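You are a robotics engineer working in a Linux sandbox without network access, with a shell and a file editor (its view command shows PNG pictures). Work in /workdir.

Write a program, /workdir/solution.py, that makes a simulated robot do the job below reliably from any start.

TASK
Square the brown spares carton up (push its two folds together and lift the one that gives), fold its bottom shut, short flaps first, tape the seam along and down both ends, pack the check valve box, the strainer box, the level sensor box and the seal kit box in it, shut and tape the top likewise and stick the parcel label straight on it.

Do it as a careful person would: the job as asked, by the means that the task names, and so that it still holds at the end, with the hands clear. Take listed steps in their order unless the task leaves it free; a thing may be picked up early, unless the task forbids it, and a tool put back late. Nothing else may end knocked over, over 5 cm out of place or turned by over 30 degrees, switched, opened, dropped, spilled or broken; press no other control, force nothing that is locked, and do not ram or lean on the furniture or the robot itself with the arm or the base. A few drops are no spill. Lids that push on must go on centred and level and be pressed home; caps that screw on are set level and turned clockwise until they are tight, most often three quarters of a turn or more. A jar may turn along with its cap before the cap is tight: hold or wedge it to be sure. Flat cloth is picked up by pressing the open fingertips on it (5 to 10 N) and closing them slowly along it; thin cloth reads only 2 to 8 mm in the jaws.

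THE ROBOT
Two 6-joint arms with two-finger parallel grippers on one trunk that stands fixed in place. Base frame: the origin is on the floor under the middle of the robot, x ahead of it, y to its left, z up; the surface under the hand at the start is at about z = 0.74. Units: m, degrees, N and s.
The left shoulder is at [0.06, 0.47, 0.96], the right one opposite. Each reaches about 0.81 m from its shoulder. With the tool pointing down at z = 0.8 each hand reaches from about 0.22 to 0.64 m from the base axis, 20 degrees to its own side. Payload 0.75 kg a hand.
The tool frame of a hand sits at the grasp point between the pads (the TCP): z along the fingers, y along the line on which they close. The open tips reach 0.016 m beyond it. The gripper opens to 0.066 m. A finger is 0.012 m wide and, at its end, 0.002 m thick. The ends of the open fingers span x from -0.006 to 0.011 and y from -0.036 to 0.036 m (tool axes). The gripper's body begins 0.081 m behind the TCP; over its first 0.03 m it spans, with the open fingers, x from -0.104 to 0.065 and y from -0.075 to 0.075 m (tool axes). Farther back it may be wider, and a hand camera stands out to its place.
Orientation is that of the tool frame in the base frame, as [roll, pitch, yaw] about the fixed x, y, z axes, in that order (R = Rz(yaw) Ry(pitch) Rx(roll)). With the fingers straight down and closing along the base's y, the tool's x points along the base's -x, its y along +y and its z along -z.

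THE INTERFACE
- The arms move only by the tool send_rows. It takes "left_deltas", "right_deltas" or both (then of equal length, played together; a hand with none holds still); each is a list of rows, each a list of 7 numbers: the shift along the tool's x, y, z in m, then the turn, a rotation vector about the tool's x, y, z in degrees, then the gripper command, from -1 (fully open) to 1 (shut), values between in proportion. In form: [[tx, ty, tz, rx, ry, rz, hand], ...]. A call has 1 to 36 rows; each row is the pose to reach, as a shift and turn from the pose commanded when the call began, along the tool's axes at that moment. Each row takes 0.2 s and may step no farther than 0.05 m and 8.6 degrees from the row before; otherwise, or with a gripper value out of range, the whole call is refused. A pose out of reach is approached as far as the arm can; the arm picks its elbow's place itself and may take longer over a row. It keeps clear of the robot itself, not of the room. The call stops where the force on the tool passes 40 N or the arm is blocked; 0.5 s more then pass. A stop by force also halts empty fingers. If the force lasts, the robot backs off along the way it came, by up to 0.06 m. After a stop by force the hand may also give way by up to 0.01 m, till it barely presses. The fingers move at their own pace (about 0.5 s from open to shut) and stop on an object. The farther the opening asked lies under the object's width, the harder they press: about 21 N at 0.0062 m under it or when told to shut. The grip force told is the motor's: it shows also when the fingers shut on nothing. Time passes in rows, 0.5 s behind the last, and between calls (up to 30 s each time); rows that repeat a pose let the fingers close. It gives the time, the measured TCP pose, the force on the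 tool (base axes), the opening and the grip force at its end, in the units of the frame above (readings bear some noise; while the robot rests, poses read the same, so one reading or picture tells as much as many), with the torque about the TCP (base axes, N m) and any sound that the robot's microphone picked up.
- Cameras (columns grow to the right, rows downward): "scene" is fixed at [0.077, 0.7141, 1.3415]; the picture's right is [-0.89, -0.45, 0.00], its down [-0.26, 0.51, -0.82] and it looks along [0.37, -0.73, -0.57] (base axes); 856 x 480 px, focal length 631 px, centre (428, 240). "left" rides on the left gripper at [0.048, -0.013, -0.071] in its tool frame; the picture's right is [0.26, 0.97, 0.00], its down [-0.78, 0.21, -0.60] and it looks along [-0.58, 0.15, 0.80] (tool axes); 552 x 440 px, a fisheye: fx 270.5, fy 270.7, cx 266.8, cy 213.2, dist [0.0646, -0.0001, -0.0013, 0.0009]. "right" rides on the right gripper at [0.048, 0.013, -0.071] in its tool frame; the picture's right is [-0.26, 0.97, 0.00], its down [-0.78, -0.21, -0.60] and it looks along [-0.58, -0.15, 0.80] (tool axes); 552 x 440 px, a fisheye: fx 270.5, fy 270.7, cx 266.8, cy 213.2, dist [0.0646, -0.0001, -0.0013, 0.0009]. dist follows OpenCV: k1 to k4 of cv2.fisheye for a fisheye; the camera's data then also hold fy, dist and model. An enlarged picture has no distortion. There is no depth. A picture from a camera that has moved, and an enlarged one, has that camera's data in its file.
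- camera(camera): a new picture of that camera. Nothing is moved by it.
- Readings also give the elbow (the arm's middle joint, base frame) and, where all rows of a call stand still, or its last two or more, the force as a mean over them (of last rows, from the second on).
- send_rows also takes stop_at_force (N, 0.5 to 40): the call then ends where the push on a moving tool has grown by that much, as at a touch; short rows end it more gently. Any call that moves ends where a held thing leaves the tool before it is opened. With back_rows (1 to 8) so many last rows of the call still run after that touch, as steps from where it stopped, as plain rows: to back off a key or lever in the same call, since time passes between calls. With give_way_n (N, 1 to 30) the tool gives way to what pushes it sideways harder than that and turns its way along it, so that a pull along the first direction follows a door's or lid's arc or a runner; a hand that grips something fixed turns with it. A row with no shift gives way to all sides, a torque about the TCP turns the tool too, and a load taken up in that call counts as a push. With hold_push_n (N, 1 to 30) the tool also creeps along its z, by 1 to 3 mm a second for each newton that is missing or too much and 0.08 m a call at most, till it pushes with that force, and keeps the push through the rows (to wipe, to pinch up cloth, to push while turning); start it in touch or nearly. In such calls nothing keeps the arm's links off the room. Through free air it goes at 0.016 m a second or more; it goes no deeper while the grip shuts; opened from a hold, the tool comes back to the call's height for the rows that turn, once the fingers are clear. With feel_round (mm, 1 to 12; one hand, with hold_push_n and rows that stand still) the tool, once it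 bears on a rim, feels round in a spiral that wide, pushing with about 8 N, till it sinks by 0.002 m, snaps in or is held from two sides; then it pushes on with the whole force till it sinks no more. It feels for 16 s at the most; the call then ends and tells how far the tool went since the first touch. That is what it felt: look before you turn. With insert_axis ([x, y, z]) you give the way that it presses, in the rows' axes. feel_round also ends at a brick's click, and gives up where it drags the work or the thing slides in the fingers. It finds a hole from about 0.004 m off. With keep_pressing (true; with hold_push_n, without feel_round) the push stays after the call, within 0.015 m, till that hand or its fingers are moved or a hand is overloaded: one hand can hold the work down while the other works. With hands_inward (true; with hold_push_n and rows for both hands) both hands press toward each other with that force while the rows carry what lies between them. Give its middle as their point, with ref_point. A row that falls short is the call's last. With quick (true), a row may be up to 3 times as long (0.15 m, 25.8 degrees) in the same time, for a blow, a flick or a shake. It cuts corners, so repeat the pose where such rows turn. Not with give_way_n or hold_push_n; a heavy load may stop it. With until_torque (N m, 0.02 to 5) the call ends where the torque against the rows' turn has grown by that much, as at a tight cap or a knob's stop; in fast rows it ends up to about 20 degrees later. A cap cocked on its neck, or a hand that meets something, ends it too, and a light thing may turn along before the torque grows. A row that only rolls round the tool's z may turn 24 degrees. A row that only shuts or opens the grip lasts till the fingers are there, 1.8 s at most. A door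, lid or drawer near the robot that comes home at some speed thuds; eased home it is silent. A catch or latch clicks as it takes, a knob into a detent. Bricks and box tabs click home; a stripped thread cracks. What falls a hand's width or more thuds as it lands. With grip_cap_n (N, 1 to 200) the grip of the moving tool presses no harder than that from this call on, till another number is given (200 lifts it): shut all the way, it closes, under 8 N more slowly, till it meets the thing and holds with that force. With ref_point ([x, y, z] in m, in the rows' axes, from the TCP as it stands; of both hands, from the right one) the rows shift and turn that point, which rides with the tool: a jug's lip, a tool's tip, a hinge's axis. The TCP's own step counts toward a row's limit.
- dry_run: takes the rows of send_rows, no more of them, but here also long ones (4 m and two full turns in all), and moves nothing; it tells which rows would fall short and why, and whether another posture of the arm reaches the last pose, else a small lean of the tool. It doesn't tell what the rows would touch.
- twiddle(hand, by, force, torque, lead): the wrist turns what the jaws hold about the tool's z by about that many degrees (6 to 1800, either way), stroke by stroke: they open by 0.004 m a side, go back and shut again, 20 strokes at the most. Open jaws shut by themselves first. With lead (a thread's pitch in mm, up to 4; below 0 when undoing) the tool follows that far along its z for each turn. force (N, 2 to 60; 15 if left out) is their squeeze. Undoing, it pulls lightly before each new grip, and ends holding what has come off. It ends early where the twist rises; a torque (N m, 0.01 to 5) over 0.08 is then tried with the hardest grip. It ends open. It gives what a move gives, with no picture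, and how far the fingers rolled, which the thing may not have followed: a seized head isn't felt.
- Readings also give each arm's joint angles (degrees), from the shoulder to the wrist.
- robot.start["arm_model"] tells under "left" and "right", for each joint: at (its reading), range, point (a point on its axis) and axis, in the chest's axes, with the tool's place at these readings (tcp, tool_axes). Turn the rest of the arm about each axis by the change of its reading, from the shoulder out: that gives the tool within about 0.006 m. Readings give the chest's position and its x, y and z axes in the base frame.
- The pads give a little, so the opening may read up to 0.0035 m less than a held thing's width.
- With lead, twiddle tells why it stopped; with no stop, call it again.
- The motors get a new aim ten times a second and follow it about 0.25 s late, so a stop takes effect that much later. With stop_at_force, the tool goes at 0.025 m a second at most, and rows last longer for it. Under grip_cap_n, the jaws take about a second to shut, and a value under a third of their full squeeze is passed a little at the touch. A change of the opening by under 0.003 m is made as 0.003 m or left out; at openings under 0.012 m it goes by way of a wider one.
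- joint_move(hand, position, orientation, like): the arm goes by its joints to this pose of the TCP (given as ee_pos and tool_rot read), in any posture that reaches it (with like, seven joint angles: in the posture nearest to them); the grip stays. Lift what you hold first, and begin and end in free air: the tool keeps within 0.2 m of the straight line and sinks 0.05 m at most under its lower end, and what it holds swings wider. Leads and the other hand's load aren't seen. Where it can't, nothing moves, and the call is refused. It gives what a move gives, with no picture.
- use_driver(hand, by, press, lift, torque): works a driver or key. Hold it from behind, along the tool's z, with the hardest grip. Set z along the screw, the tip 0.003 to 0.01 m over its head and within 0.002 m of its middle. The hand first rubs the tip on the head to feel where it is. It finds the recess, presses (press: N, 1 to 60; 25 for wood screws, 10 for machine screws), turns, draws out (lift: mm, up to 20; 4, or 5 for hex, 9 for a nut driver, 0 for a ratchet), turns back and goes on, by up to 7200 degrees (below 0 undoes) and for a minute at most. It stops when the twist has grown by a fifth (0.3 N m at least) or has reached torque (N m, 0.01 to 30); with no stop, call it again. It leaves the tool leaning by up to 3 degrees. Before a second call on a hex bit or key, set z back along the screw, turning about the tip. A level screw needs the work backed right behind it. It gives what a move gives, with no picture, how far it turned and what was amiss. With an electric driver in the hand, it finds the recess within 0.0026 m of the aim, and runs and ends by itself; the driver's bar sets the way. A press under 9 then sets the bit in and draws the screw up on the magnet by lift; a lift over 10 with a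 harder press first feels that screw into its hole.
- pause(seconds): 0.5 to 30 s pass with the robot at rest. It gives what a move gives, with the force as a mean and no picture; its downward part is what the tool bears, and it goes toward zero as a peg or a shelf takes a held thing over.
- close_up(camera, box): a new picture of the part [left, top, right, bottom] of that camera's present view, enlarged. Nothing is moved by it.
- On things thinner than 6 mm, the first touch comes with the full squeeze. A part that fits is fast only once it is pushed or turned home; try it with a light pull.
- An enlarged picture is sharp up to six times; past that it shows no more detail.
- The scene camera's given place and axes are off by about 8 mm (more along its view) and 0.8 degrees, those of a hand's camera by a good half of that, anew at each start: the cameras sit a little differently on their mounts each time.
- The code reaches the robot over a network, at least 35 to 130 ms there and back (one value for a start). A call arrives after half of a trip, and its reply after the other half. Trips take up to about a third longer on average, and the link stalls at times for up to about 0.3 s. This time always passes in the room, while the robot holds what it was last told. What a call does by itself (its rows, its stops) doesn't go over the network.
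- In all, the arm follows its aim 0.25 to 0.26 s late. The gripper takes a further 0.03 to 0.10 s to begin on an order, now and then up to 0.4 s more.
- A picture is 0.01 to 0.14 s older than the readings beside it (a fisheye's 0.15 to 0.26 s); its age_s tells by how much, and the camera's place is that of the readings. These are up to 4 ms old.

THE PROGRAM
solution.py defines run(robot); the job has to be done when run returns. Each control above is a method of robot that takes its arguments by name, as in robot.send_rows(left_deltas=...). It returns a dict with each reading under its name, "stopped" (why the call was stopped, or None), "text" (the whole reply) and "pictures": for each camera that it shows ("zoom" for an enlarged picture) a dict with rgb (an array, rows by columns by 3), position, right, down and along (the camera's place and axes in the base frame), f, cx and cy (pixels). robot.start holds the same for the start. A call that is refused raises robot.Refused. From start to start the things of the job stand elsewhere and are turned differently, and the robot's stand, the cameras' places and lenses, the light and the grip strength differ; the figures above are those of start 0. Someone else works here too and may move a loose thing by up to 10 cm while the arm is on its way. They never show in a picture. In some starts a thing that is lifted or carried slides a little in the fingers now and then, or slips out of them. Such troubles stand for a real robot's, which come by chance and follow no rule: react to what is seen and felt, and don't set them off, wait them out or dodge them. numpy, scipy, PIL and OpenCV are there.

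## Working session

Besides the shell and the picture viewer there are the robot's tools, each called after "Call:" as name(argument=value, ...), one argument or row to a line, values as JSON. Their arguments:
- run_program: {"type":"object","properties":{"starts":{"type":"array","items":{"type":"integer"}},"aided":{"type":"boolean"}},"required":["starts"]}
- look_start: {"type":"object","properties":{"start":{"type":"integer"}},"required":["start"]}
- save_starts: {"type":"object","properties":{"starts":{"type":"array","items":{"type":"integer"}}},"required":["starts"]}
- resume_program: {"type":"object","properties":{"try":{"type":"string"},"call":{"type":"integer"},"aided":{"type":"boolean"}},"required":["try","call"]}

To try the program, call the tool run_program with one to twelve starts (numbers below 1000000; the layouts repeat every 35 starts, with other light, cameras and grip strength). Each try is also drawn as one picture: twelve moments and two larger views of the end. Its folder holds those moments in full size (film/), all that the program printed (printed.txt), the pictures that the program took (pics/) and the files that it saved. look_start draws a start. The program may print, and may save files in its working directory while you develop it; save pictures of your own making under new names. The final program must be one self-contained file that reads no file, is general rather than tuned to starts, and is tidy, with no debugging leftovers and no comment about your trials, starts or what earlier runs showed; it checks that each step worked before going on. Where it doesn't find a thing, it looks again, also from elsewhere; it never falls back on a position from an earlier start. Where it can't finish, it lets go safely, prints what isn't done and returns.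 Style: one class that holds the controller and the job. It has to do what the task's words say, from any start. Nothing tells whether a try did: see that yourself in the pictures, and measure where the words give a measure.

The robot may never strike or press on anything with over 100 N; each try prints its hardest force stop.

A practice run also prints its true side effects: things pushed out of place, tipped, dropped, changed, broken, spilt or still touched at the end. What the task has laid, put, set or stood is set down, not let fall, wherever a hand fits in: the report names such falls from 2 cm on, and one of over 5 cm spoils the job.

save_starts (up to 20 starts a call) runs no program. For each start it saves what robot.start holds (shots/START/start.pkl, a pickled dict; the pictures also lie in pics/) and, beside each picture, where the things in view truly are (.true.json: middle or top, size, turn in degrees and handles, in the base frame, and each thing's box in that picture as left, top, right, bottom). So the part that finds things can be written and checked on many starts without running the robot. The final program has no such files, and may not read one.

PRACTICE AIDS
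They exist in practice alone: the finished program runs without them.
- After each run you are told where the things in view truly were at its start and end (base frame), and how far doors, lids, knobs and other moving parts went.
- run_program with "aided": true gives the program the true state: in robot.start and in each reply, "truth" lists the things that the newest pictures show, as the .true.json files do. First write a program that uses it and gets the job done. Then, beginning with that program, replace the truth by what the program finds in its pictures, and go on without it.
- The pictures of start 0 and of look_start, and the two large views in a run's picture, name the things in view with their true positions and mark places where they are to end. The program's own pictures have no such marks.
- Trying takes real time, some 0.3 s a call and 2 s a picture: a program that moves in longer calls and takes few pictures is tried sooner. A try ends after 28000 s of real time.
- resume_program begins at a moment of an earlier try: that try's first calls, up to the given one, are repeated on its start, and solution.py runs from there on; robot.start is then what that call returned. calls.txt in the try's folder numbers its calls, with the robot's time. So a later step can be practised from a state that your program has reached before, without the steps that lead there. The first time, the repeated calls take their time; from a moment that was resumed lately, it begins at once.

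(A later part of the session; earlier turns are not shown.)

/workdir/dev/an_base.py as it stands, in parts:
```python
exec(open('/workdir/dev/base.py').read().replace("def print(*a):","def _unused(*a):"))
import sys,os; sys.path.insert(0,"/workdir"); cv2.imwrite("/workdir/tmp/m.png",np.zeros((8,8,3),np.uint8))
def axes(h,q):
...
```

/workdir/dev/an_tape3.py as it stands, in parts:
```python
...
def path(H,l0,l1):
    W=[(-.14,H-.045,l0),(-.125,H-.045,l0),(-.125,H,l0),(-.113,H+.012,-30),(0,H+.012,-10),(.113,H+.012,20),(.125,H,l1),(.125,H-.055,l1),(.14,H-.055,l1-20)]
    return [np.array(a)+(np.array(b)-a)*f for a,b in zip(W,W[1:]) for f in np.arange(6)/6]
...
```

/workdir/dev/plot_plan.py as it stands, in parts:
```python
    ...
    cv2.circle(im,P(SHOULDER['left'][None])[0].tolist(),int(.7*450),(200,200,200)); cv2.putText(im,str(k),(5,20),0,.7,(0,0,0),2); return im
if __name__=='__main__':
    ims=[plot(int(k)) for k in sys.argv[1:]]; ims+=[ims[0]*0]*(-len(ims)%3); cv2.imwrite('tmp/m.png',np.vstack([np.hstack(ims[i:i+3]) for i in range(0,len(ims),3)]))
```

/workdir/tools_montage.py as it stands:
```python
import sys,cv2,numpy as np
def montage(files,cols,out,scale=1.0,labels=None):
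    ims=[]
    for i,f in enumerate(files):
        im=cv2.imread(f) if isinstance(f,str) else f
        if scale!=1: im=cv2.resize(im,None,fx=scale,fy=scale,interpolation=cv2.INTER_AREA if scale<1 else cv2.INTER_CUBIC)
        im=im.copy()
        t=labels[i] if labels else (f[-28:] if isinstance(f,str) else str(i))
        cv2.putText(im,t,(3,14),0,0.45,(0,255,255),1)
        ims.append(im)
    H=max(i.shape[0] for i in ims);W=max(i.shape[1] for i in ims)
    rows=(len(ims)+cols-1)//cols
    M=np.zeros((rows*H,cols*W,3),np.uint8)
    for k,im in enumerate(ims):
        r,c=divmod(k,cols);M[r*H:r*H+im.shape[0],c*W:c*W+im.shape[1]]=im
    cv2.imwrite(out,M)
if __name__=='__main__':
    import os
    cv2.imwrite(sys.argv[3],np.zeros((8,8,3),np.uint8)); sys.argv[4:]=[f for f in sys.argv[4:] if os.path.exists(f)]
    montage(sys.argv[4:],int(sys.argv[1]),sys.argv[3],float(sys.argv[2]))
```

Call:
run_program(
  starts=[14,0,19,33,18,4],
  aided=true,
)

```text
start 14: the program ran to its end; ended at 165 s after 73 calls; force stops 0; side effects: none; picture: runs/054_start14/film.png
truly, at the start (base frame, m): brown spares carton middle [0.417, -0.181, 0.742], turned -88.0 degrees; check valve box middle [0.47, 0.027, 0.757], turned -165.0 degrees; brown spares carton inside top [0.375, -0.183, 0.818], turned -88.0 degrees; strainer box middle [0.405, 0.126, 0.76], turned 55.0 degrees; level sensor box middle [0.302, 0.059, 0.755], turned 96.0 degrees; seal kit box middle [0.488, 0.253, 0.754], turned 151.0 degrees; parcel label middle [0.577, 0.062, 0.815], turned -93.0 degrees; brown spares carton left bottom flap middle [0.333, -0.149, 0.748], turned to 0.0 degrees (shut 90.0, open 0.0); brown spares carton left wall middle [0.415, -0.146, 0.748],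 turned to 2.0 degrees (shut 90.0, open 0.0); brown spares carton front bottom flap middle [0.33, -0.185, 0.742], turned to 0.0 degrees (shut 90.0, open 0.0); brown spares carton left top flap middle [0.498, -0.143, 0.748], turned to 0.0 degrees (shut 90.0, open 0.0); brown spares carton front top flap middle [0.503, -0.178, 0.742], turned to 0.0 degrees (shut 90.0, open 0.0); brown spares carton back bottom flap middle [0.336, -0.334, 0.751], turned to 0.0 degrees (shut 90.0, open 0.0); brown spares carton back wall middle [0.422, -0.331, 0.751], turned to 178.0 degrees (shut 90.0, open 0.0); brown spares carton back top flap middle [0.508, -0.328, 0.751], turned to 0.0 degrees (shut 90.0, open 0.0); label feeder middle [0.603, 0.061, 0.777], turned -93.0 degrees
truly, at the end (base frame, m): brown spares carton middle [0.417, -0.181, 0.742], turned -88.0 degrees; check valve box middle [0.454, 0.121, 0.757], turned -169.0 degrees; brown spares carton inside top [0.375, -0.183, 0.818], turned -88.0 degrees; strainer box middle [0.394, 0.219, 0.76], turned 4.0 degrees; level sensor box middle [0.494, 0.36, 0.755], turned 176.0 degrees; seal kit box middle [0.488, 0.253, 0.754], turned 151.0 degrees; parcel label middle [0.577, 0.062, 0.815], turned -93.0 degrees; label feeder middle [0.603, 0.061, 0.777], turned -93.0 degrees; brown spares carton left top flap middle [0.498, -0.143, 0.748], turned to 0.0 degrees (shut 90.0, open 0.0); brown spares carton left wall middle [0.415, -0.146, 0.748], turned to 2.0 degrees (shut 90.0, open 0.0); brown spares carton front top flap middle [0.503, -0.178, 0.742], turned to 0.0 degrees (shut 90.0, open 0.0); brown spares carton left bottom flap middle [0.333, -0.149, 0.748], turned to 0.0 degrees (shut 90.0, open 0.0); brown spares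 carton front bottom flap middle [0.33, -0.185, 0.742], turned to 0.0 degrees (shut 90.0, open 0.0); brown spares carton back top flap middle [0.508, -0.328, 0.751], turned to 0.0 degrees (shut 90.0, open 0.0); brown spares carton back wall middle [0.422, -0.331, 0.751], turned to 178.0 degrees (shut 90.0, open 0.0); brown spares carton back bottom flap middle [0.336, -0.334, 0.751], turned to 0.0 degrees (shut 90.0, open 0.0)
truly, parts that move: brown spares carton left bottom flap turns from 90 (shut) to 0 (open) degrees: 0 at the start, 0 to 0 on the way, 0 at the end; brown spares carton left wall turns from 90 (shut) to 0 (open) degrees: 2 at the start, 2 to 2 on the way, 2 at the end; brown spares carton front bottom flap turns from 90 (shut) to 0 (open) degrees: 0 at the start, 0 to 0 on the way, 0 at the end; brown spares carton left top flap turns from 90 (shut) to 0 (open) degrees: 0 at the start, 0 to 0 on the way, 0 at the end; brown spares carton front top flap turns from 90 (shut) to 0 (open) degrees: 0 at the start, 0 to 0 on the way, 0 at the end; brown spares carton back bottom flap turns from 90 (shut) to 0 (open) degrees: 0 at the start, 0 to 0 on the way, 0 at the end; brown spares carton back wall turns from 90 (shut) to 0 (open) degrees: 178 at the start, 178 to 178 on the way, 178 at the end; brown spares carton back top flap turns from 90 (shut) to 0 (open) degrees: 0 at the start, 0 to 0 on the way, 0 at the end

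start 0: the program ran to its end; ended at 419 s after 203 calls; force stops 0; side effects: pk carton back bottom is still touched; pk carton right bottom is still touched; picture: runs/054_start0/film.png
truly, at the start (base frame, m): brown spares carton middle [0.31, -0.121, 0.742], turned -75.0 degrees; check valve box middle [0.313, 0.17, 0.757], turned 12.0 degrees; brown spares carton inside top [0.269, -0.132, 0.818], turned -75.0 degrees; strainer box middle [0.3, 0.299, 0.76], turned 171.0 degrees; level sensor box middle [0.412, 0.125, 0.755], turned 141.0 degrees; seal kit box middle [0.465, -0.036, 0.754], turned 97.0 degrees; parcel label middle [0.538, 0.152, 0.815], turned -55.0 degrees; brown spares carton front top flap middle [0.393, -0.098, 0.742], turned to 0.0 degrees (shut 90.0, open 0.0); brown spares carton back top flap middle [0.433, -0.243, 0.751], turned to 0.0 degrees (shut 90.0, open 0.0); brown spares carton left top flap middle [0.38, -0.066, 0.748], turned to 0.0 degrees (shut 90.0, open 0.0); brown spares carton back wall middle [0.349, -0.266, 0.751], turned to 178.0 degrees (shut 90.0, open 0.0); brown spares carton left wall middle [0.301, -0.087, 0.748], turned to 2.0 degrees (shut 90.0, open 0.0); brown spares carton front bottom flap middle [0.227, -0.144, 0.742], turned to 0.0 degrees (shut 90.0, open 0.0); brown spares carton back bottom flap middle [0.266, -0.289, 0.751], turned to 0.0 degrees (shut 90.0, open 0.0); brown spares carton left bottom flap middle [0.221, -0.109, 0.748], turned to 0.0 degrees (shut 90.0, open 0.0); label feeder middle [0.56, 0.167, 0.777], turned -55.0 degrees
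truly, at the end (base frame, m): brown spares carton middle [0.308, -0.214, 0.864], turned -59.0 degrees; check valve box middle [0.512, 0.462, 0.757], turned 40.0 degrees; brown spares carton inside top [0.374, -0.174, 0.906], turned -59.0 degrees; strainer box middle [0.3, 0.299, 0.76], turned 171.0 degrees; level sensor box middle [0.473, 0.283, 0.755], turned 167.0 degrees; seal kit box middle [0.414, 0.184, 0.754], turned 167.0 degrees; parcel label middle [0.538, 0.152, 0.815], turned -55.0 degrees; brown spares carton right bottom flap middle [0.415, -0.239, 0.909], turned to 89.2 degrees (shut 90.0, open 0.0); brown spares carton left bottom flap middle [0.336, -0.115, 0.909], turned to 88.5 degrees (shut 90.0, open 0.0); brown spares carton right wall middle [0.433, -0.272, 0.864], turned to 87.6 degrees (shut 90.0, open 0.0); brown spares carton back bottom flap middle [0.412, -0.158, 0.925], turned to 70.7 degrees (shut 90.0, open 0.0); brown spares carton left wall middle [0.317, -0.081, 0.864], turned to 87.6 degrees (shut 90.0, open 0.0); brown spares carton front bottom flap middle [0.33, -0.201, 0.94], turned to 43.0 degrees (shut 90.0, open 0.0); brown spares carton back wall middle [0.442, -0.14, 0.864], turned to 92.4 degrees (shut 90.0, open 0.0); brown spares carton right top flap middle [0.433, -0.273, 0.782], turned to -0.0 degrees (shut 90.0, open 0.0); brown spares carton back top flap middle [0.442, -0.14, 0.778], turned to 1.3 degrees (shut 90.0, open 0.0)
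truly, parts that move: brown spares carton front top flap turns from 90 (shut) to 0 (open) degrees: 0 at the start, 0 to 1.7 on the way, 1.7 at the end; brown spares carton back top flap turns from 90 (shut) to 0 (open) degrees: 0 at the start, -0.4 to 1.3 on the way, 1.3 at the end; brown spares carton left top flap turns from 90 (shut) to 0 (open) degrees: 0 at the start, 0 to 0 on the way, -0 at the end; brown spares carton back wall turns from 90 (shut) to 0 (open) degrees: 178 at the start, 45 to 178 on the way, 92.4 at the end; brown spares carton left wall turns from 90 (shut) to 0 (open) degrees: 2 at the start, 2 to 135.1 on the way, 87.6 at the end; brown spares carton front bottom flap turns from 90 (shut) to 0 (open) degrees: 0 at the start, -1.6 to 74 on the way, 43 at the end; brown spares carton back bottom flap turns from 90 (shut) to 0 (open) degrees: 0 at the start, -0.3 to 70.7 on the way, 70.7 at the end; brown spares carton left bottom flap turns from 90 (shut) to 0 (open) degrees: 0 at the start, 0 to 139.9 on the way, 88.5 at the end

start 19: the program ran to its end; ended at 158 s after 75 calls; force stops 0; side effects: none; picture: runs/054_start19/film.png
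truly, at the start (base frame, m): brown spares carton middle [0.51, -0.125, 0.742], turned -90.0 degrees; check valve box middle [0.399, 0.026, 0.757], turned 174.0 degrees; brown spares carton inside top [0.468, -0.125, 0.818], turned -90.0 degrees; strainer box middle [0.384, 0.181, 0.76], turned 132.0 degrees; level sensor box middle [0.559, 0.066, 0.755], turned -58.0 degrees; seal kit box middle [0.53, 0.169, 0.754], turned -127.0 degrees; parcel label middle [0.66, 0.13, 0.815], turned -90.0 degrees; brown spares carton back bottom flap middle [0.424, -0.275, 0.751], turned to 0.0 degrees (shut 90.0, open 0.0); brown spares carton front bottom flap middle [0.424, -0.125, 0.742], turned to 0.0 degrees (shut 90.0, open 0.0); brown spares carton left bottom flap middle [0.428, -0.09, 0.748], turned to 0.0 degrees (shut 90.0, open 0.0); brown spares carton right bottom flap middle [0.428, -0.31, 0.744], turned to -0.0 degrees (shut 90.0, open 0.0); brown spares carton back wall middle [0.51, -0.275, 0.751], turned to 178.0 degrees (shut 90.0, open 0.0); brown spares carton left wall middle [0.51, -0.09, 0.748], turned to 2.0 degrees (shut 90.0, open 0.0); brown spares carton right wall middle [0.51, -0.31, 0.744], turned to 2.0 degrees (shut 90.0, open 0.0); brown spares carton back top flap middle [0.596, -0.275, 0.751], turned to 0.0 degrees (shut 90.0, open 0.0); label feeder middle [0.686, 0.13, 0.777], turned -90.0 degrees
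truly, at the end (base frame, m): brown spares carton middle [0.51, -0.125, 0.742], turned -90.0 degrees; check valve box middle [0.52, 0.425, 0.757], turned -146.0 degrees; brown spares carton inside top [0.468, -0.125, 0.818], turned -90.0 degrees; strainer box middle [0.477, 0.283, 0.76], turned 166.0 degrees; level sensor box middle [0.496, 0.098, 0.755], turned -55.0 degrees; seal kit box middle [0.53, 0.169, 0.754], turned -127.0 degrees; parcel label middle [0.66, 0.13, 0.815], turned -90.0 degrees; label feeder middle [0.686, 0.13, 0.777], turned -90.0 degrees; brown spares carton left top flap middle [0.592, -0.09, 0.748], turned to 0.0 degrees (shut 90.0, open 0.0); brown spares carton left wall middle [0.51, -0.09, 0.748], turned to 2.0 degrees (shut 90.0, open 0.0); brown spares carton front top flap middle [0.596, -0.125, 0.742], turned to 0.0 degrees (shut 90.0, open 0.0); brown spares carton left bottom flap middle [0.428, -0.09, 0.748], turned to 0.0 degrees (shut 90.0, open 0.0); brown spares carton front bottom flap middle [0.424, -0.125, 0.742], turned to 0.0 degrees (shut 90.0, open 0.0); brown spares carton back top flap middle [0.596, -0.275, 0.751], turned to 0.0 degrees (shut 90.0, open 0.0); brown spares carton back wall middle [0.51, -0.275, 0.751], turned to 178.0 degrees (shut 90.0, open 0.0); brown spares carton back bottom flap middle [0.424, -0.275, 0.751], turned to 0.0 degrees (shut 90.0, open 0.0)
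truly, parts that move: brown spares carton back bottom flap turns from 90 (shut) to 0 (open) degrees: 0 at the start, 0 to 0 on the way, 0 at the end; brown spares carton front bottom flap turns from 90 (shut) to 0 (open) degrees: 0 at the start, 0 to 0 on the way, 0 at the end; brown spares carton left bottom flap turns from 90 (shut) to 0 (open) degrees: 0 at the start, 0 to 0 on the way, 0 at the end; brown spares carton right bottom flap turns from 90 (shut) to 0 (open) degrees: -0 at the start, -0 to -0 on the way, -0 at the end; brown spares carton back wall turns from 90 (shut) to 0 (open) degrees: 178 at the start, 178 to 178 on the way, 178 at the end; brown spares carton left wall turns from 90 (shut) to 0 (open) degrees: 2 at the start, 2 to 2 on the way, 2 at the end; brown spares carton right wall turns from 90 (shut) to 0 (open) degrees: 2 at the start, 2 to 2 on the way, 2 at the end; brown spares carton back top flap turns from 90 (shut) to 0 (open) degrees: 0 at the start, 0 to 0 on the way, 0 at the end

start 33: the program ran to its end; ended at 398 s after 220 calls; force stops 1, the hardest at 40 N; side effects: none; picture: runs/054_start33/film.png
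truly, at the start (base frame, m): brown spares carton middle [0.403, -0.142, 0.742], turned -99.0 degrees; check valve box middle [0.283, 0.07, 0.757], turned -81.0 degrees; brown spares carton inside top [0.362, -0.135, 0.818], turned -99.0 degrees; strainer box middle [0.357, 0.275, 0.76], turned -164.0 degrees; level sensor box middle [0.392, 0.046, 0.755], turned 81.0 degrees; seal kit box middle [0.564, -0.003, 0.754], turned -124.0 degrees; parcel label middle [0.497, 0.119, 0.815], turned -58.0 degrees; label feeder middle [0.519, 0.132, 0.777], turned -58.0 degrees; brown spares carton back wall middle [0.38, -0.29, 0.751], turned to 178.0 degrees (shut 90.0, open 0.0); brown spares carton back bottom flap middle [0.295, -0.277, 0.751], turned to 0.0 degrees (shut 90.0, open 0.0); brown spares carton left wall middle [0.409, -0.107, 0.748], turned to 2.0 degrees (shut 90.0, open 0.0); brown spares carton front bottom flap middle [0.318, -0.129, 0.742], turned to 0.0 degrees (shut 90.0, open 0.0); brown spares carton left bottom flap middle [0.327, -0.094, 0.748], turned to 0.0 degrees (shut 90.0, open 0.0); brown spares carton back top flap middle [0.466, -0.303, 0.751], turned to 0.0 degrees (shut 90.0, open 0.0); brown spares carton right bottom flap middle [0.293, -0.312, 0.744], turned to -0.0 degrees (shut 90.0, open 0.0); brown spares carton front top flap middle [0.489, -0.155, 0.742], turned to 0.0 degrees (shut 90.0, open 0.0)
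truly, at the end (base frame, m): brown spares carton middle [0.322, -0.089, 0.742], turned -87.0 degrees; check valve box middle [0.483, 0.281, 0.757], turned -14.0 degrees; brown spares carton inside top [0.28, -0.091, 0.818], turned -87.0 degrees; strainer box middle [0.357, 0.275, 0.76], turned -164.0 degrees; level sensor box middle [0.519, 0.422, 0.755], turned -176.0 degrees; seal kit box middle [0.583, 0.343, 0.754], turned -154.0 degrees; parcel label middle [0.477, 0.135, 0.815], turned -75.0 degrees; label feeder middle [0.502, 0.142, 0.777], turned -75.0 degrees; brown spares carton back top flap middle [0.417, -0.233, 0.766], turned to 0.0 degrees (shut 90.0, open 0.0); blue tape gun middle [0.488, -0.552, 0.769], turned -14.0 degrees; brown spares carton back wall middle [0.33, -0.237, 0.766], turned to 172.4 degrees (shut 90.0, open 0.0); brown spares carton right bottom flap middle [0.25, -0.278, 0.752], turned to 0.0 degrees (shut 90.0, open 0.0); brown spares carton back bottom flap middle [0.244, -0.242, 0.766], turned to 0.0 degrees (shut 90.0, open 0.0); brown spares carton left top flap middle [0.403, -0.049, 0.756], turned to 0.0 degrees (shut 90.0, open 0.0); carton leaflet middle [0.822, -0.252, 0.873], turned -81.0 degrees; brown spares carton front top flap middle [0.408, -0.084, 0.742], turned to 0.1 degrees (shut 90.0, open 0.0)
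truly, parts that move: brown spares carton back wall turns from 90 (shut) to 0 (open) degrees: 178 at the start, 172.4 to 178 on the way, 172.4 at the end; brown spares carton back bottom flap turns from 90 (shut) to 0 (open) degrees: 0 at the start, 0 to 0 on the way, 0 at the end; brown spares carton left wall turns from 90 (shut) to 0 (open) degrees: 2 at the start, 2 to 7.6 on the way, 7.6 at the end; brown spares carton front bottom flap turns from 90 (shut) to 0 (open) degrees: 0 at the start, 0 to 0.2 on the way, 0.1 at the end; brown spares carton left bottom flap turns from 90 (shut) to 0 (open) degrees: 0 at the start, 0 to 0 on the way, 0 at the end; brown spares carton back top flap turns from 90 (shut) to 0 (open) degrees: 0 at the start, 0 to 0 on the way, 0 at the end; brown spares carton right bottom flap turns from 90 (shut) to 0 (open) degrees: -0 at the start, -0 to 0.1 on the way, 0 at the end; brown spares carton front top flap turns from 90 (shut) to 0 (open) degrees: 0 at the start, 0 to 0.1 on the way, 0.1 at the end

start 18: the program ran to its end; ended at 335 s after 181 calls; force stops 3, the hardest at 40 N; side effects: pk carton left is still touched; pk carton left bottom is still touched; pk carton front bottom is still touched; picture: runs/054_start18/film.png
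truly, at the start (base frame, m): brown spares carton middle [0.328, -0.2, 0.742], turned -90.0 degrees; check valve box middle [0.625, 0.08, 0.757], turned -113.0 degrees; brown spares carton inside top [0.286, -0.201, 0.818], turned -90.0 degrees; strainer box middle [0.472, 0.209, 0.76], turned 97.0 degrees; level sensor box middle [0.381, 0.194, 0.755], turned -120.0 degrees; seal kit box middle [0.28, 0.061, 0.754], turned 90.0 degrees; parcel label middle [0.454, 0.062, 0.815], turned -117.0 degrees; label feeder middle [0.478, 0.051, 0.777], turned -117.0 degrees; brown spares carton left wall middle [0.328, -0.165, 0.748], turned to 2.0 degrees (shut 90.0, open 0.0); brown spares carton left top flap middle [0.41, -0.165, 0.748], turned to 0.0 degrees (shut 90.0, open 0.0); brown spares carton front top flap middle [0.414, -0.2, 0.742], turned to 0.0 degrees (shut 90.0, open 0.0); brown spares carton left bottom flap middle [0.245, -0.166, 0.748], turned to 0.0 degrees (shut 90.0, open 0.0); brown spares carton back wall middle [0.329, -0.35, 0.751], turned to 178.0 degrees (shut 90.0, open 0.0); brown spares carton front bottom flap middle [0.242, -0.201, 0.742], turned to 0.0 degrees (shut 90.0, open 0.0); brown spares carton back top flap middle [0.415, -0.35, 0.751], turned to 0.0 degrees (shut 90.0, open 0.0); brown spares carton back bottom flap middle [0.242, -0.351, 0.751], turned to 0.0 degrees (shut 90.0, open 0.0)
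truly, at the end (base frame, m): brown spares carton middle [0.287, -0.088, 0.865], turned -13.0 degrees; check valve box middle [0.565, 0.259, 0.757], turned -164.0 degrees; brown spares carton inside top [0.303, -0.013, 0.906], turned -13.0 degrees; strainer box middle [0.472, 0.209, 0.76], turned 97.0 degrees; level sensor box middle [0.381, 0.194, 0.755], turned -120.0 degrees; seal kit box middle [0.505, 0.341, 0.754], turned 23.0 degrees; parcel label middle [0.454, 0.062, 0.815], turned -117.0 degrees; brown spares carton left wall middle [0.244, -0.024, 0.864], turned to 41.6 degrees (shut 90.0, open 0.0); brown spares carton left bottom flap middle [0.244, -0.024, 0.946], turned to 1.6 degrees (shut 90.0, open 0.0); brown spares carton right wall middle [0.461, -0.076, 0.867], turned to 41.6 degrees (shut 90.0, open 0.0); brown spares carton front bottom flap middle [0.286, -0.087, 0.951], turned to 0.6 degrees (shut 90.0, open 0.0); brown spares carton right bottom flap middle [0.459, -0.074, 0.949], turned to 1.3 degrees (shut 90.0, open 0.0); brown spares carton left top flap middle [0.246, -0.027, 0.781], turned to 3.1 degrees (shut 90.0, open 0.0); brown spares carton right top flap middle [0.462, -0.077, 0.784], turned to -0.0 degrees (shut 90.0, open 0.0); brown spares carton back wall middle [0.418, -0.012, 0.865], turned to 138.4 degrees (shut 90.0, open 0.0); brown spares carton front top flap middle [0.287, -0.09, 0.779], turned to -0.9 degrees (shut 90.0, open 0.0)
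truly, parts that move: brown spares carton left wall turns from 90 (shut) to 0 (open) degrees: 2 at the start, 2 to 135.1 on the way, 41.6 at the end; brown spares carton left top flap turns from 90 (shut) to 0 (open) degrees: 0 at the start, 0 to 5.7 on the way, 3.1 at the end; brown spares carton front top flap turns from 90 (shut) to 0 (open) degrees: 0 at the start, -1.2 to 0.9 on the way, -0.9 at the end; brown spares carton left bottom flap turns from 90 (shut) to 0 (open) degrees: 0 at the start, -0.4 to 2.8 on the way, 1.6 at the end; brown spares carton back wall turns from 90 (shut) to 0 (open) degrees: 178 at the start, 45 to 178 on the way, 138.4 at the end; brown spares carton front bottom flap turns from 90 (shut) to 0 (open) degrees: 0 at the start, 0 to 1.5 on the way, 0.6 at the end; brown spares carton back top flap turns from 90 (shut) to 0 (open) degrees: 0 at the start, -12.1 to 0 on the way, -1 at the end; brown spares carton back bottom flap turns from 90 (shut) to 0 (open) degrees: 0 at the start, -7.2 to 0 on the way, -1.1 at the end

start 4: the program ran to its end; ended at 1093 s after 579 calls; force stops 1, the hardest at 40 N; side effects: none; picture: runs/054_start4/film.png
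truly, at the start (base frame, m): brown spares carton middle [0.505, -0.11, 0.742], turned -111.0 degrees; check valve box middle [0.342, -0.011, 0.757], turned 115.0 degrees; brown spares carton inside top [0.466, -0.095, 0.818], turned -111.0 degrees; strainer box middle [0.415, 0.184, 0.76], turned -48.0 degrees; level sensor box middle [0.335, 0.284, 0.755], turned 40.0 degrees; seal kit box middle [0.472, 0.302, 0.754], turned -90.0 degrees; parcel label middle [0.577, 0.225, 0.815], turned -81.0 degrees; brown spares carton back bottom flap middle [0.371, -0.219, 0.751], turned to 0.0 degrees (shut 90.0, open 0.0); brown spares carton front bottom flap middle [0.424, -0.079, 0.742], turned to 0.0 degrees (shut 90.0, open 0.0); brown spares carton back wall middle [0.452, -0.25, 0.751], turned to 178.0 degrees (shut 90.0, open 0.0); brown spares carton left bottom flap middle [0.44, -0.048, 0.748], turned to 0.0 degrees (shut 90.0, open 0.0); brown spares carton right bottom flap middle [0.362, -0.253, 0.744], turned to -0.0 degrees (shut 90.0, open 0.0); label feeder middle [0.602, 0.228, 0.777], turned -81.0 degrees; brown spares carton left wall middle [0.517, -0.077, 0.748], turned to 2.0 degrees (shut 90.0, open 0.0); brown spares carton right wall middle [0.439, -0.283, 0.744], turned to 2.0 degrees (shut 90.0, open 0.0); brown spares carton back top flap middle [0.532, -0.281, 0.751], turned to 0.0 degrees (shut 90.0, open 0.0)
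truly, at the end (base frame, m): brown spares carton middle [0.454, -0.174, 0.79], turned -54.0 degrees; parcel label middle [0.406, -0.201, 0.84], turned -145.0 degrees; brown spares carton right top flap middle [0.435, -0.28, 0.834], turned to 90.0 degrees (shut 90.0, open 0.0); brown spares carton back top flap middle [0.361, -0.243, 0.838], turned to 89.8 degrees (shut 90.0, open 0.0); blue tape gun middle [0.471, -0.494, 0.769], turned 10.0 degrees; brown spares carton right wall middle [0.457, -0.311, 0.79], turned to 89.0 degrees (shut 90.0, open 0.0); brown spares carton back wall middle [0.33, -0.266, 0.79], turned to 91.0 degrees (shut 90.0, open 0.0)
truly, parts that move: brown spares carton back bottom flap turns from 90 (shut) to 0 (open) degrees: 0 at the start, -1.5 to 90.3 on the way, 90 at the end; brown spares carton front bottom flap turns from 90 (shut) to 0 (open) degrees: 0 at the start, -1.5 to 90.3 on the way, 90 at the end; brown spares carton back wall turns from 90 (shut) to 0 (open) degrees: 178 at the start, 45 to 178 on the way, 91 at the end; brown spares carton left bottom flap turns from 90 (shut) to 0 (open) degrees: 0 at the start, 0 to 136.1 on the way, 89.7 at the end; brown spares carton right bottom flap turns from 90 (shut) to 0 (open) degrees: -0 at the start, -0 to 139.3 on the way, 89.7 at the end; brown spares carton left wall turns from 90 (shut) to 0 (open) degrees: 2 at the start, 2 to 135.1 on the way, 89 at the end; brown spares carton right wall turns from 90 (shut) to 0 (open) degrees: 2 at the start, 2 to 135.1 on the way, 89 at the end; brown spares carton back top flap turns from 90 (shut) to 0 (open) degrees: 0 at the start, -103.7 to 90.3 on the way, 89.8 at the end
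```

View /workdir/runs/054_start4/film.png

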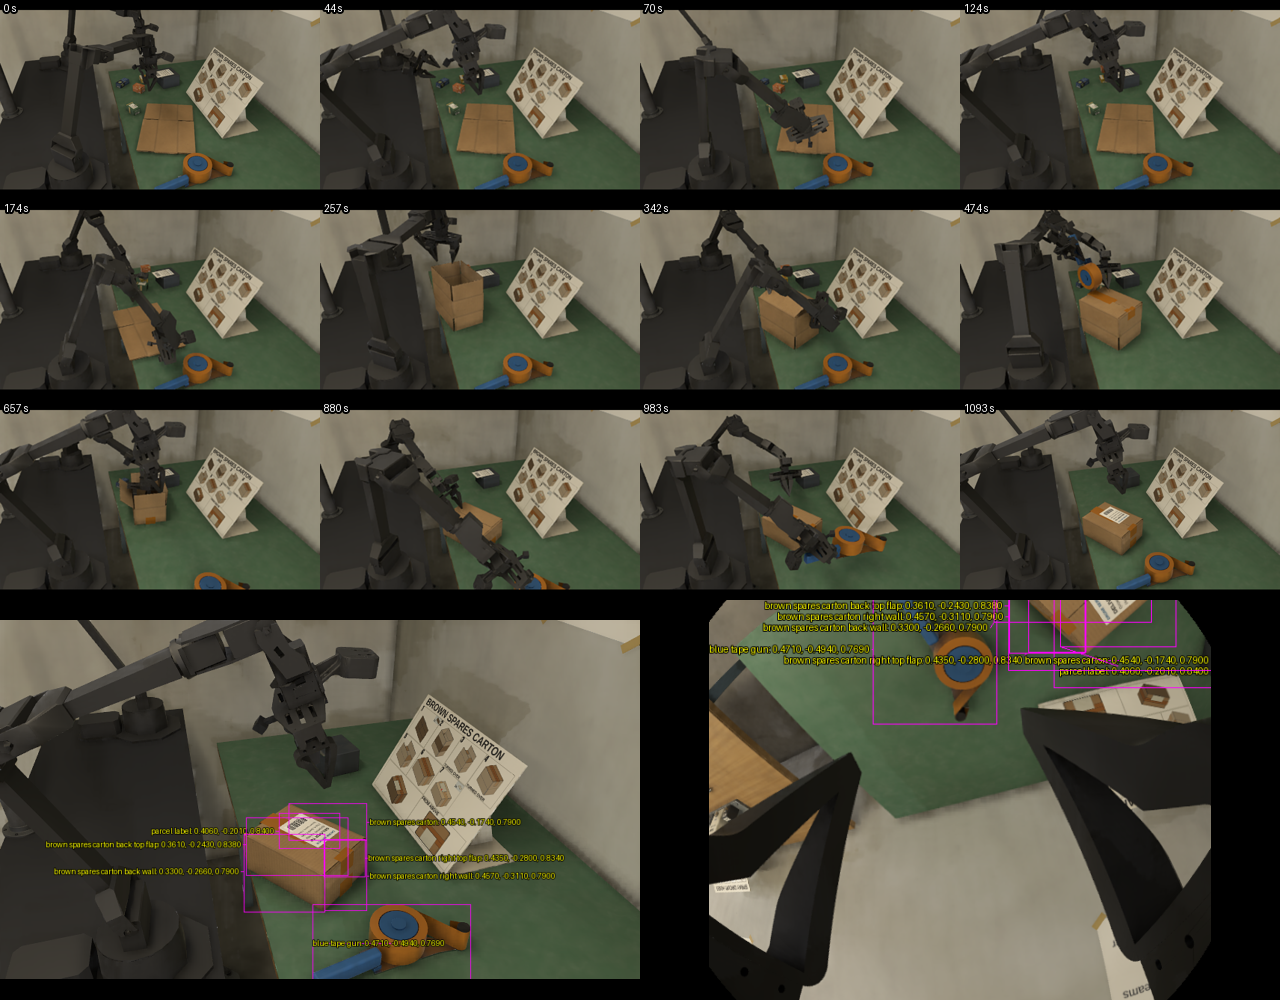

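```bash
cd /workdir; grep -v '^  <' runs/054_start4/log.txt | cut -c1-150; for k in 14 19 0 33 18; do echo "-- $k"; grep -v '^  <' runs/054_start$k/log.txt | tail -n 4 | cut -c1-260; done
```

```text
 [10] carto sur 48/10/21 err 15,-3,6,-1
 [40] leafl sur 64/11/7
 [40] label sur 78/7/2 err 2,8,-1,-1
 [40] gun sur 66/23/67 err -7,-4,1,-0
 [40] check sur 45/7/10 err -3,2,-1,0
 [40] strai sur 60/60/19 err 5,-2,-1,0
 [40] level sur 64/14/8 err 1,-4,-0,-1
 [40] seal  sur 30/3/3 err 6,3,-1,-0
== survey call 40 t 96 wall 99
 places [(0.5, -0.11, 69), (0.36, -0.09, 93), (0.36, -0.05, 100)] edge 0.268
 [42] strai clo 59 mv -1,-0,-1 err 3,-2,-2,-1
 [53] check clo 46/44/10/8 mv 1,-1,-1 err -3,2,2,-0
 [66] carto clo 80 mv -1,1,-0 err -7,3,-2,-1
== room call 75 t 165 wall 149
 [79] carto clo 87 mv 2,-4,0 err -4,4,0,-1
== square call 110 t 213 wall 197
 [114] carto ins 77 mv -10,-1,-1 err -1,3,5,-1 form [83] w85 B0/0/0/0 T./0/0/-0
 [118] carto clo 72 mv -4,-1,2 err -5,2,3,0 form [85] w85 B./0/0/0 T./0/0/-0
== stand call 134 t 247 wall 232
 [138] carto ins 70 mv -3,0,4 err -2,3,0,-1 form [2, 0, -4, -1] w86 B0/0/0/0 T./0/0/-0
 [142] carto clo 69 mv -2,1,-0 err -4,4,0,-2 form [3, 0, -4, -1] w86 B0/0/0/0 T././0/-0
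== shortsb call 154 t 309 wall 283
 [158] carto ins 65 mv 2,-0,1 err -2,3,-2,-1 form [3, -1, -6, 82] w87 B-1/-1/82/84 T./0/0/-0
 [162] carto clo 62 mv 0,0,-0 err -1,3,-0,-1 form [1, -2, -3, 82] w87 B-1/-1/82/84 T././0/-0
== longsb call 190 t 376 wall 351
 [192] carto ins 70 mv -3,4,-2 err -2,5,1,0 form [2, 90, 90, 90] w87 B90/90/90/90 T3/1/0/.
 [194] gun clo 52/52/33/48 mv 1,1,0 err -6,-2,-0,0
 [205] held -45,-12,-8 [-2.7 -1.3  1.6] roller mv 3,-10,-3 err c -7,-7,2 h -10,-4,3
 ~ 210 tape_sea45 1rip
 ~ 212 tape_sea46 2rip
 ~ 218 tape_sea49 1snap 1rip
 ~ 226 tape_sea53 4rip
 ~ 227 tape_sea53 1rip
 ~ 232 tape_sea56 1rip
 ~ 236 tape_sea58 1rip
 ~ 243 tape_sea61 1snap
== tapeb call 251 t 499 wall 491
 [255] carto ins 53/53/14/16 mv -5,-1,1 err 1,5,2,-1 form [0, 88, 90, 90] w88 B90/90/90/90 T1/1/0/.
 [259] carto clo 43/20/16/13 mv -2,-2,0 err -1,3,1,-1 form [2, 90, 90, 90] w88 B90/90/90/90 T././0/-0
== flip call 277 t 548 wall 538
 [281] carto ins 45/47/18/5 mv 0,-7,-4 err -3,4,0,-0 form [-3, 1, -1, -1] w87 B90/90/90/90 T1/1/0/-0
 [285] carto clo 46/46/8/8 mv -0,-1,-0 err -4,3,-2,-0 form [-5, 0, -1, -1] w87 B90/././90 T1/1/0/-0
 [297] carto ins 21/31/9/4 mv 17,-39,-14 err -5,15,-6,-0 form [0, -36, -40, -5] w87 B90/./90/90 T-6/-48/-0/-1
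== splay call 298 t 603 wall 591
 [300] check clo 42/42/16/4 mv 1,0,0 err -2,4,-1,-0
== chec call 315 t 630 wall 617
 [317] strai clo 62 mv -1,1,1 err 3,-7,-3,-0
== stra call 335 t 663 wall 642
 [337] level clo 50/50/21/21 mv -1,-1,0 err -0,-5,-3,-1
== leve call 352 t 691 wall 665
 [354] seal  clo 59 mv -2,0,-0 err 4,3,-3,-0
 STOP 370 pack18 stopped in row 9 (left hand): the force on the tool passed its limit at 40 N (the readings are from after the 
== seal call 375 t 728 wall 699
 [380] carto ins 39/56/10/9 mv 3,3,1 err -4,3,-3,-0 form [-2, -61, -9, -3] w87 B./90/90/90 T-4/-60/-0/-1
 [384] carto clo 65 mv -0,-2,-0 err -4,1,1,-0 form [-3, -61, -8, -3] w87 B././90/90 T-4/./-0/-1
== shortst call 395 t 788 wall 749
 [399] carto ins 71 mv 0,2,-0 err -5,3,-3,-1 form [-3, -62, -9, 85] w87 B90/90/90/90 T-4/-60/84/82
 [403] carto clo 54/51/51/39 mv 2,-1,0 err -3,1,-3,-0 form [-3, -52, -6, 83] w87 B././90/90 T-4/-60/84/82
== longst call 435 t 868 wall 830
 [437] carto ins 83 mv -2,3,-5 form [-2, 90, 89, 90] w89 B90/90/90/90 T90/90/90/90
 [439] gun clo 54/54/51/51 mv 1,-1,-0 err -6,-2,-0,0
 [452] held -45,-13,-5 [-2.8 -7.6  1.6] roller mv 16,-11,-15 err c -7,-6,1 h -11,-4,2
 ~ 459 tape_sea45 1rip
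 ~ 461 tape_sea46 2rip
 ~ 467 tape_sea49 1snap
 ~ 471 tape_sea51 1rip
 ~ 475 tape_sea53 4rip
 ~ 476 tape_sea53 1rip
 ~ 483 tape_sea57 1rip
 ~ 485 tape_sea58 2rip 1snap
 ~ 487 tape_sea59 1rip 1snap
== tapet call 502 t 995 wall 991
 [506] carto ins 49/49/9/11 mv 1,-2,-2 err 0,6,1,-2 form [-3, 95, 91, 90] w89 B./90/90/. T90/90/90/90
 [509] label clo 76 mv -1,-1,-0 err 0,7,-3,-1
 [577] carto ins 48/48/13/6 mv -2,0,1 err 1,7,3,-2 form [-2, 96, 91, 90] w89 B90/90/90/. T90/90/90/90
== label call 579 t 1093 wall 1102
-- 14
 [57] strai clo 64 mv 1,-1,-0 err 3,-4,-1,-0
 [68] check clo 39/38/9/6 mv 4,0,0 err -2,2,2,0
FAILED room Trouble('the fingers missed the check valve box') ['make_room1734', 'clear_boxes1513', 'move_box1494', 'take_box1454']
== failed call 73 t 164 wall 154
-- 19
 [52] check clo 43/43/15/4 mv 1,0,-0 err 0,2,1,0
 [68] level clo 55/55/29/6 mv 1,1,0 err 5,-0,-3,-1
FAILED room Trouble('the fingers missed the level sensor box') ['make_room1734', 'clear_boxes1513', 'move_box1494', 'take_box1454']
== failed call 75 t 158 wall 147
-- 0
 [185] carto clo 63 mv -0,-1,-1 err -5,-4,-2,-1 form [2, -3, -2, 82] w88 B-0/-0/85/86 T././-0/-0
 STOP 203 fold_lon28 stopped in row 3 (left hand): the held thing left the tool; the commanded pose is now the measured one
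FAILED longsb Trouble('stopped in row 3 (left hand): the held thing left the tool; the commanded pose is now the measured one') ['fold_longs1749', 'fold_long_flaps1410', 'glide1858', 'glide829', 'follow1839', 'follow785']
== failed call 203 t 419 wall 394
-- 33
 [212] carto ins 1/10/9/15 NO form [0, 0, 0, 0] w8 B0/0/0/0 T0/0/0/.
 [220] carto ins 10/1/1/2 NO form [0, 0, 0, 0] w8 B0/0/0/0 T0/0/0/.
FAILED shortsb Trouble('the carton is nowhere to be seen') ['fold_shorts1744', 'inspect1130']
== failed call 220 t 397 wall 348
-- 18
 STOP 180 fold_sho16 stopped in row 2 (left hand): the force on the tool passed its limit at 40 N (the readings are from after the 
 STOP 181 fold_sho16 stopped in row 3 (left hand): the force on the tool passed its limit at 40 N (the readings are from after the 
FAILED shortsb Trouble('stopped in row 3 (left hand): the force on the tool passed its limit at 40 N (the readings are from after the stop); the commanded pose is now the measured one') ['fold_shorts1745', 'fold_short_flaps1377', 'settle840', 'follow1839', 'fo
== failed call 181 t 335 wall 334
```

```bash
cd /workdir && cat mt; for k in 4 33 18; do echo "-- $k"; grep -E 'square_u|turn_ove|STOP|SHORT| ~ ' runs/054_start$k/log.txt | head -n 22 | sed 's/ B.*//' | cut -c1-130; done; grep -E 'carto|places' runs/054_start33/log.txt | head -8 | cut -c1-120;  grep -E 'carto|places' runs/054_start18/log.txt | head -12 | cut -c1-120
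```

```text
#!/bin/bash
# mt RUN cols scale n1 n2 ...   montage of the numbered snapshots (all if none) -> tmp/m.png
D=runs/$1; c=$2; s=$3; shift 3; F=""
if [ $# -eq 0 ]; then F=$(ls $D/s*.jpg); else for n in "$@"; do F="$F $(ls $D/s$(printf %04d $n)_*.jpg)"; done; fi
python3 tools_montage.py $c $s tmp/m.png $F
-- 4
  <81> square_u21 le 0,1,1 re 0,2,0 C 4,-4,2 y1 t0 w2
  <85> square_u23 le 1,-0,3 re -0,-2,4 C 4,-4,2 y1 t0 w2
  <87> square_u25 le 1,-2,-1 re -0,-3,0 C 4,-4,2 y1 t0 w2
  <89> square_u26 le 1,-1,0 re -1,-4,2 C 4,-4,2 y1 t0 w2
  <94> square_u28 le 3,-1,1 re -7,1,-1 C 6,-5,2 y-0 t0 w2
  <96> square_u29 le 3,-1,0 re -11,1,-3 C 5,-6,2 y-0 t0 w17
  <98> square_u30 le 3,-2,-2 re -2,-0,5 C 4,-6,3 y-0 t1 w90
  <100> square_u31 le 3,-2,-2 re -5,-1,5 C 3,-6,3 y-0 t1 w89
  <102> square_u32 le 3,-2,-2 re -1,-1,11 C 3,-6,3 y-0 t1 w91
  <104> square_u33 le -3,0,0 re -1,-2,11 C 3,-6,2 y-0 t0 w90
  <106> square_u34 le -2,0,0 re -4,-7,23 C 15,-12,2 y-0 t0 w135
  <108> square_u35 le -2,1,1 re 1,1,11 C -9,-4,2 y1 t0 w96
  <110> square_u36 le -2,1,1 re -4,3,-4 C -9,-4,2 y1 t0 w85
  <120> turn_ove21 le 1,0,-1 re -0,0,0 C 5,-2,-1 y-0 t0 w85
  <122> turn_ove23 le 0,0,-0 re -1,-0,0 C 5,-2,-1 y-0 t0 w88
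  <124> turn_ove24 le 2,-1,-1 re -2,-1,-0 C 4,-2,-1 y-0 t0 w90
  <126> turn_ove25 le 3,0,-12 re -2,-3,-0 C 5,-3,102 y1 t3 w88
  <128> turn_ove26 le 0,1,-3 re -4,-4,-1 C 51,77,168 y11 t90 w84
  <130> turn_ove27 le 0,-1,-0 re -4,-3,-1 C 51,76,125 y10 t90 w85
  <132> turn_ove28 le -1,-0,-4 re -1,-1,-1 C 48,76,121 y11 t90 w86
  <134> turn_ove29 le -1,1,-1 re -1,-2,-2 C 48,76,121 y11 t90 w86
 ~ 210 tape_sea45 1rip
-- 33
  <142> square_u21 le -1,0,1 re 0,-1,1 C 1,-1,3 y-1 t0 w2
  <144> square_u23 le -0,-1,4 re -0,2,4 C 1,-1,3 y-1 t0 w2
  <146> square_u25 le 0,-2,-2 re -0,-0,-2 C 1,-1,3 y-1 t0 w2
  <148> square_u26 le 1,-1,1 re -1,-2,0 C 1,-1,3 y-1 t0 w2
  <153> square_u28 le 6,-0,-2 re -8,-1,-3 C 3,-2,3 y-1 t0 w2
  <155> square_u29 le 5,-0,-2 re -14,-5,-4 C 4,-3,15 y0 t6 w2
 STOP 156 square_u30 stopped in row 8 (right hand): the force on the tool passed its limit at 40 N (the readings are from after th
  <158> square_u30 le 5,-1,-1 re -3,2,-2 C 3,-3,3 y0 t0 w7
  <160> square_u31 le 5,-1,-1 re -3,-1,0 C 3,-3,3 y0 t0 w7
  <162> square_u32 le 5,-1,-1 re -2,-3,2 C 3,-3,3 y0 t0 w7
  <164> square_u33 le 5,-1,1 re -2,-2,0 C 35,-3,3 y0 t0 w8
  <166> square_u34 le 6,-1,2 re -4,-2,1 C 35,-3,3 y0 t0 w8
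  <168> square_u35 le 6,-0,2 re -1,-2,-1 C 35,-3,3 y0 t0 w8
  <170> square_u36 le 6,-0,3 re -4,0,-4 C 35,-3,3 y0 t0 w8
  <187> turn_ove21 le 5,-5,5 re -0,1,0 C 152,-9,2 y-2 t0 w8
  <192> turn_ove23 le 0,3,-0 re -0,-1,-1 C 152,-9,2 y-2 t0 w8
  <194> turn_ove24 le -4,9,4 re 4,1,-1 C 152,-9,2 y-2 t0 w8
  <196> turn_ove25 le -3,10,-3 re 5,1,-2 C 152,-9,2 y-2 t0 w8
  <198> turn_ove26 le -8,5,1 re 10,8,-0 C 152,-9,2 y-2 t0 w8
  <200> turn_ove27 le -7,4,5 re 10,8,1 C 152,-9,2 y-2 t0 w8
  <202> turn_ove28 le -2,-1,-3 re 1,1,-0 C 152,-9,2 y-2 t0 w8
  <204> turn_ove29 le -2,-1,-1 re 1,-0,0 C 152,-9,2 y-2 t0 w8
-- 18
  <104> square_u21 le -1,1,2 re -1,-1,1 C 0,-1,4 y-1 t0 w2
  <107> square_u23 le -0,-0,6 re -1,0,6 C 0,-1,4 y-1 t0 w2
  <109> square_u25 le 0,-1,-4 re -0,-1,-1 C 0,-1,4 y-1 t0 w2
  <111> square_u26 le 3,-1,-2 re -1,-1,0 C 0,-1,4 y-1 t0 w2
  <116> square_u28 le 2,-1,0 re -9,-0,-1 C 0,-2,4 y0 t0 w2
  <118> square_u29 le 1,-1,1 re -12,-1,-0 C -1,-3,4 y0 t0 w18
  <120> square_u30 le 1,-1,-2 re -3,-2,5 C -2,-3,5 y0 t1 w91
  <122> square_u31 le 1,-1,-2 re -3,-1,4 C -3,-3,4 y-1 t0 w90
  <124> square_u32 le 1,-1,-2 re -2,-2,10 C -3,-3,4 y0 t0 w91
  <126> square_u33 le -3,-0,0 re -1,-2,11 C -3,-3,4 y0 t0 w91
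 STOP 127 square_u34 stopped in row 24 (right hand): the force on the tool passed its limit at 40 N (the readings are from after t
  <129> square_u34 le -2,-0,0 re -19,-10,20 C -3,-9,4 y-5 t0 w135
  <131> square_u35 le -2,-0,0 re 0,-2,12 C -3,-9,4 y-4 t1 w91
  <133> square_u36 le -2,-0,0 re -3,-0,3 C -3,-9,4 y-4 t0 w88
  <144> turn_ove21 le 1,-1,-7 re 1,1,1 C 1,-5,-1 y0 t0 w88
  <149> turn_ove23 le -0,2,6 re -0,-1,-1 C 1,-5,-1 y0 t0 w88
  <151> turn_ove24 le 2,2,3 re -2,0,-1 C 0,-4,-1 y0 t0 w90
  <153> turn_ove25 le 3,4,-5 re -1,-1,-1 C 2,-5,102 y0 t2 w88
  <155> turn_ove26 le -2,3,4 re -5,-4,3 C 80,51,157 y1 t77 w85
  <157> turn_ove27 le -6,3,11 re 9,6,1 C 94,87,109 y13 t64 w74
  <159> turn_ove28 le -3,-0,3 re 0,-0,0 C 95,84,110 y13 t66 w74
  <161> turn_ove29 le -2,0,3 re -0,0,-0 C 92,52,121 y22 t90 w74
 [10] carto sur 38/4/5 err 28,5,2,-3
 places [(0.4, -0.14, 81), (0.32, -0.12, 93), (0.36, -0.05, 100)] edge 0.22
 [127] carto clo 83 mv 0,-1,0 err -1,1,-1,0
 [140] carto clo 89 mv 1,-5,-0 err -1,1,-1,1
 [175] carto ins 15/24/14/3 mv -137,-3,1 err -171,1,5,0 form [114] w8 B0/0/0/0 T0/0/0/-0
 [179] carto clo 3/5/5/2 NO form [114] w8 B0/0/0/0 T0/0/0/.
 [183] carto ins 16/19/30/3 mv 19,1,2 err -152,2,-0,2 form [135] w8 B0/0/0/0 T0/0/0/-0
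 [208] carto ins 1/3/2/3 NO form [0, 0, 0, 0] w8 B0/0/0/0 T0/0/0/.
 [10] carto sur 79/20/9 err 1,-11,1,-0
 places [(0.33, -0.2, 90), (0.32, -0.15, 107), (0.32, -0.08, 100)] edge 0.22
 [89] carto clo 83 mv 0,2,0 err -2,4,-2,1
 [102] carto clo 81 mv -1,-2,-0 err -1,1,-2,1
 [138] carto ins 62 mv -3,-5,-4 err -1,4,3,0 form [88] w88 B./-1/-0/0 T./-1/6/-0
 [142] carto clo 77 mv -0,0,-1 err -1,5,3,-0 form [88] w88 B./-1/-0/0 T./-1/6/-0
 [165] carto ins 8/64/35/14 mv 17,-8,27 err -1,4,2,-0 form [15, -2, -1, 1] w74 B1/-1/-0/1 T1/./6/-0
 [169] carto clo 67 mv 1,-1,-1 err 1,3,-3,-1 form [16, 0, -2, 1] w74 B1/-1/-0/1 T1/./6/-0
```

```bash
cd /workdir && cat > pm <<'EOF'
#!/bin/bash
# pm RUN cols scale n...  montage of the program's pictures by call number -> tmp/m.png
D=runs/$1/pics; c=$2; s=$3; shift 3; F=""
for n in "$@"; do F="$F $(ls $D/$(printf %03d $n)_*.png)"; done
python3 tools_montage.py $c $s tmp/m.png $F
EOF
chmod +x pm; ls runs/054_start33/pics | grep png | sed -n 30,50p | tr '\n' ' '; sed -n 150,158p runs/054_start33/calls.txt | cut -c1-200; grep square_u runs/054_start0/log.txt | head -7| sed 's/ B.*//'
```

```text
110_zoom.png 113_zoom.png 115_zoom.png 117_left.png 119_left.png 122_zoom.png 125_zoom.png 127_zoom.png 129_zoom.png 132_left.png 134_left.png 152_left.png 153_right.png 155_zoom.png 158_zoom.png 160_zoom.png 163_zoom.png 166_left.png 167_right.png 169_zoom.png 171_zoom.png 150 278.4 s send_rows
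151 279.4 s send_rows
152 281.4 s send_rows
153 281.5 s close_up
154 284.1 s send_rows
155 284.2 s close_up
156 286.4 s send_rows
157 289.8 s send_rows
158 289.9 s close_up
  <104> square_u21 le 1,-2,1 re 0,0,0 C 3,4,2 y1 t0 w2
  <107> square_u23 le -1,2,4 re -1,1,3 C 3,4,2 y1 t0 w2
  <109> square_u25 le -2,2,-2 re -1,-2,-1 C 3,4,2 y1 t0 w2
  <111> square_u26 le -1,2,-1 re -1,-2,-0 C 3,4,2 y1 t0 w2
  <116> square_u28 le 5,-1,-1 re -6,1,-3 C 5,4,2 y1 t0 w2
  <118> square_u29 le 5,-2,-1 re -13,-3,-1 C 6,2,15 y2 t7 w2
  <120> square_u30 le 5,-3,-1 re -3,-0,5 C 4,2,3 y1 t1 w90
```

```bash
cd /workdir && cat > pm <<'EOF'
#!/usr/bin/env python3
# pm RUN cols scale n...  montage of the program's pictures by call number -> tmp/m.png
import sys,glob,os,cv2,numpy as np
def files(run):
    C=[int(l.split()[0]) for l in open(f'/workdir/runs/{run}/calls.txt') if l.split()[-1] in('camera','close_up') and l.split()[0].isdigit()]
    P=sorted((f for f in glob.glob(f'/workdir/runs/{run}/pics/*.png') if not os.path.basename(f).startswith('000')),key=lambda f:int(os.path.basename(f).split('_')[0]))
    return dict(zip(C[-len(P):],P))
if __name__=='__main__':
    run,cols,scale=sys.argv[1],int(sys.argv[2]),float(sys.argv[3]); F=files(run); ims=[]
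    for a in sys.argv[4:]:
        if '_' in a: F=files(a); continue
        im=cv2.imread(F[int(a)]); w=int(640*scale); h=int(w*.62); k=min(w/im.shape[1],h/im.shape[0]) if im.shape[1]>700 else w/im.shape[1]
        im=cv2.resize(im,None,fx=k,fy=k,interpolation=cv2.INTER_AREA); im=np.uint8(255*(im/255)**.75); cv2.putText(im,a,(3,16),0,.55,(0,255,255),2); ims.append(im)
    H=max(i.shape[0] for i in ims); W=max(i.shape[1] for i in ims); ims=[cv2.copyMakeBorder(i,0,H-i.shape[0],0,W-i.shape[1],0) for i in ims]; ims+=[ims[0]*0]*(-len(ims)%cols)
    cv2.imwrite('/workdir/tmp/m.png',np.vstack([np.hstack(ims[i:i+cols]) for i in range(0,len(ims),cols)]))
EOF
./pm 054_start33 3 0.75 153 155 158 054_start18 153 155 157
```

```text
(no output)
```

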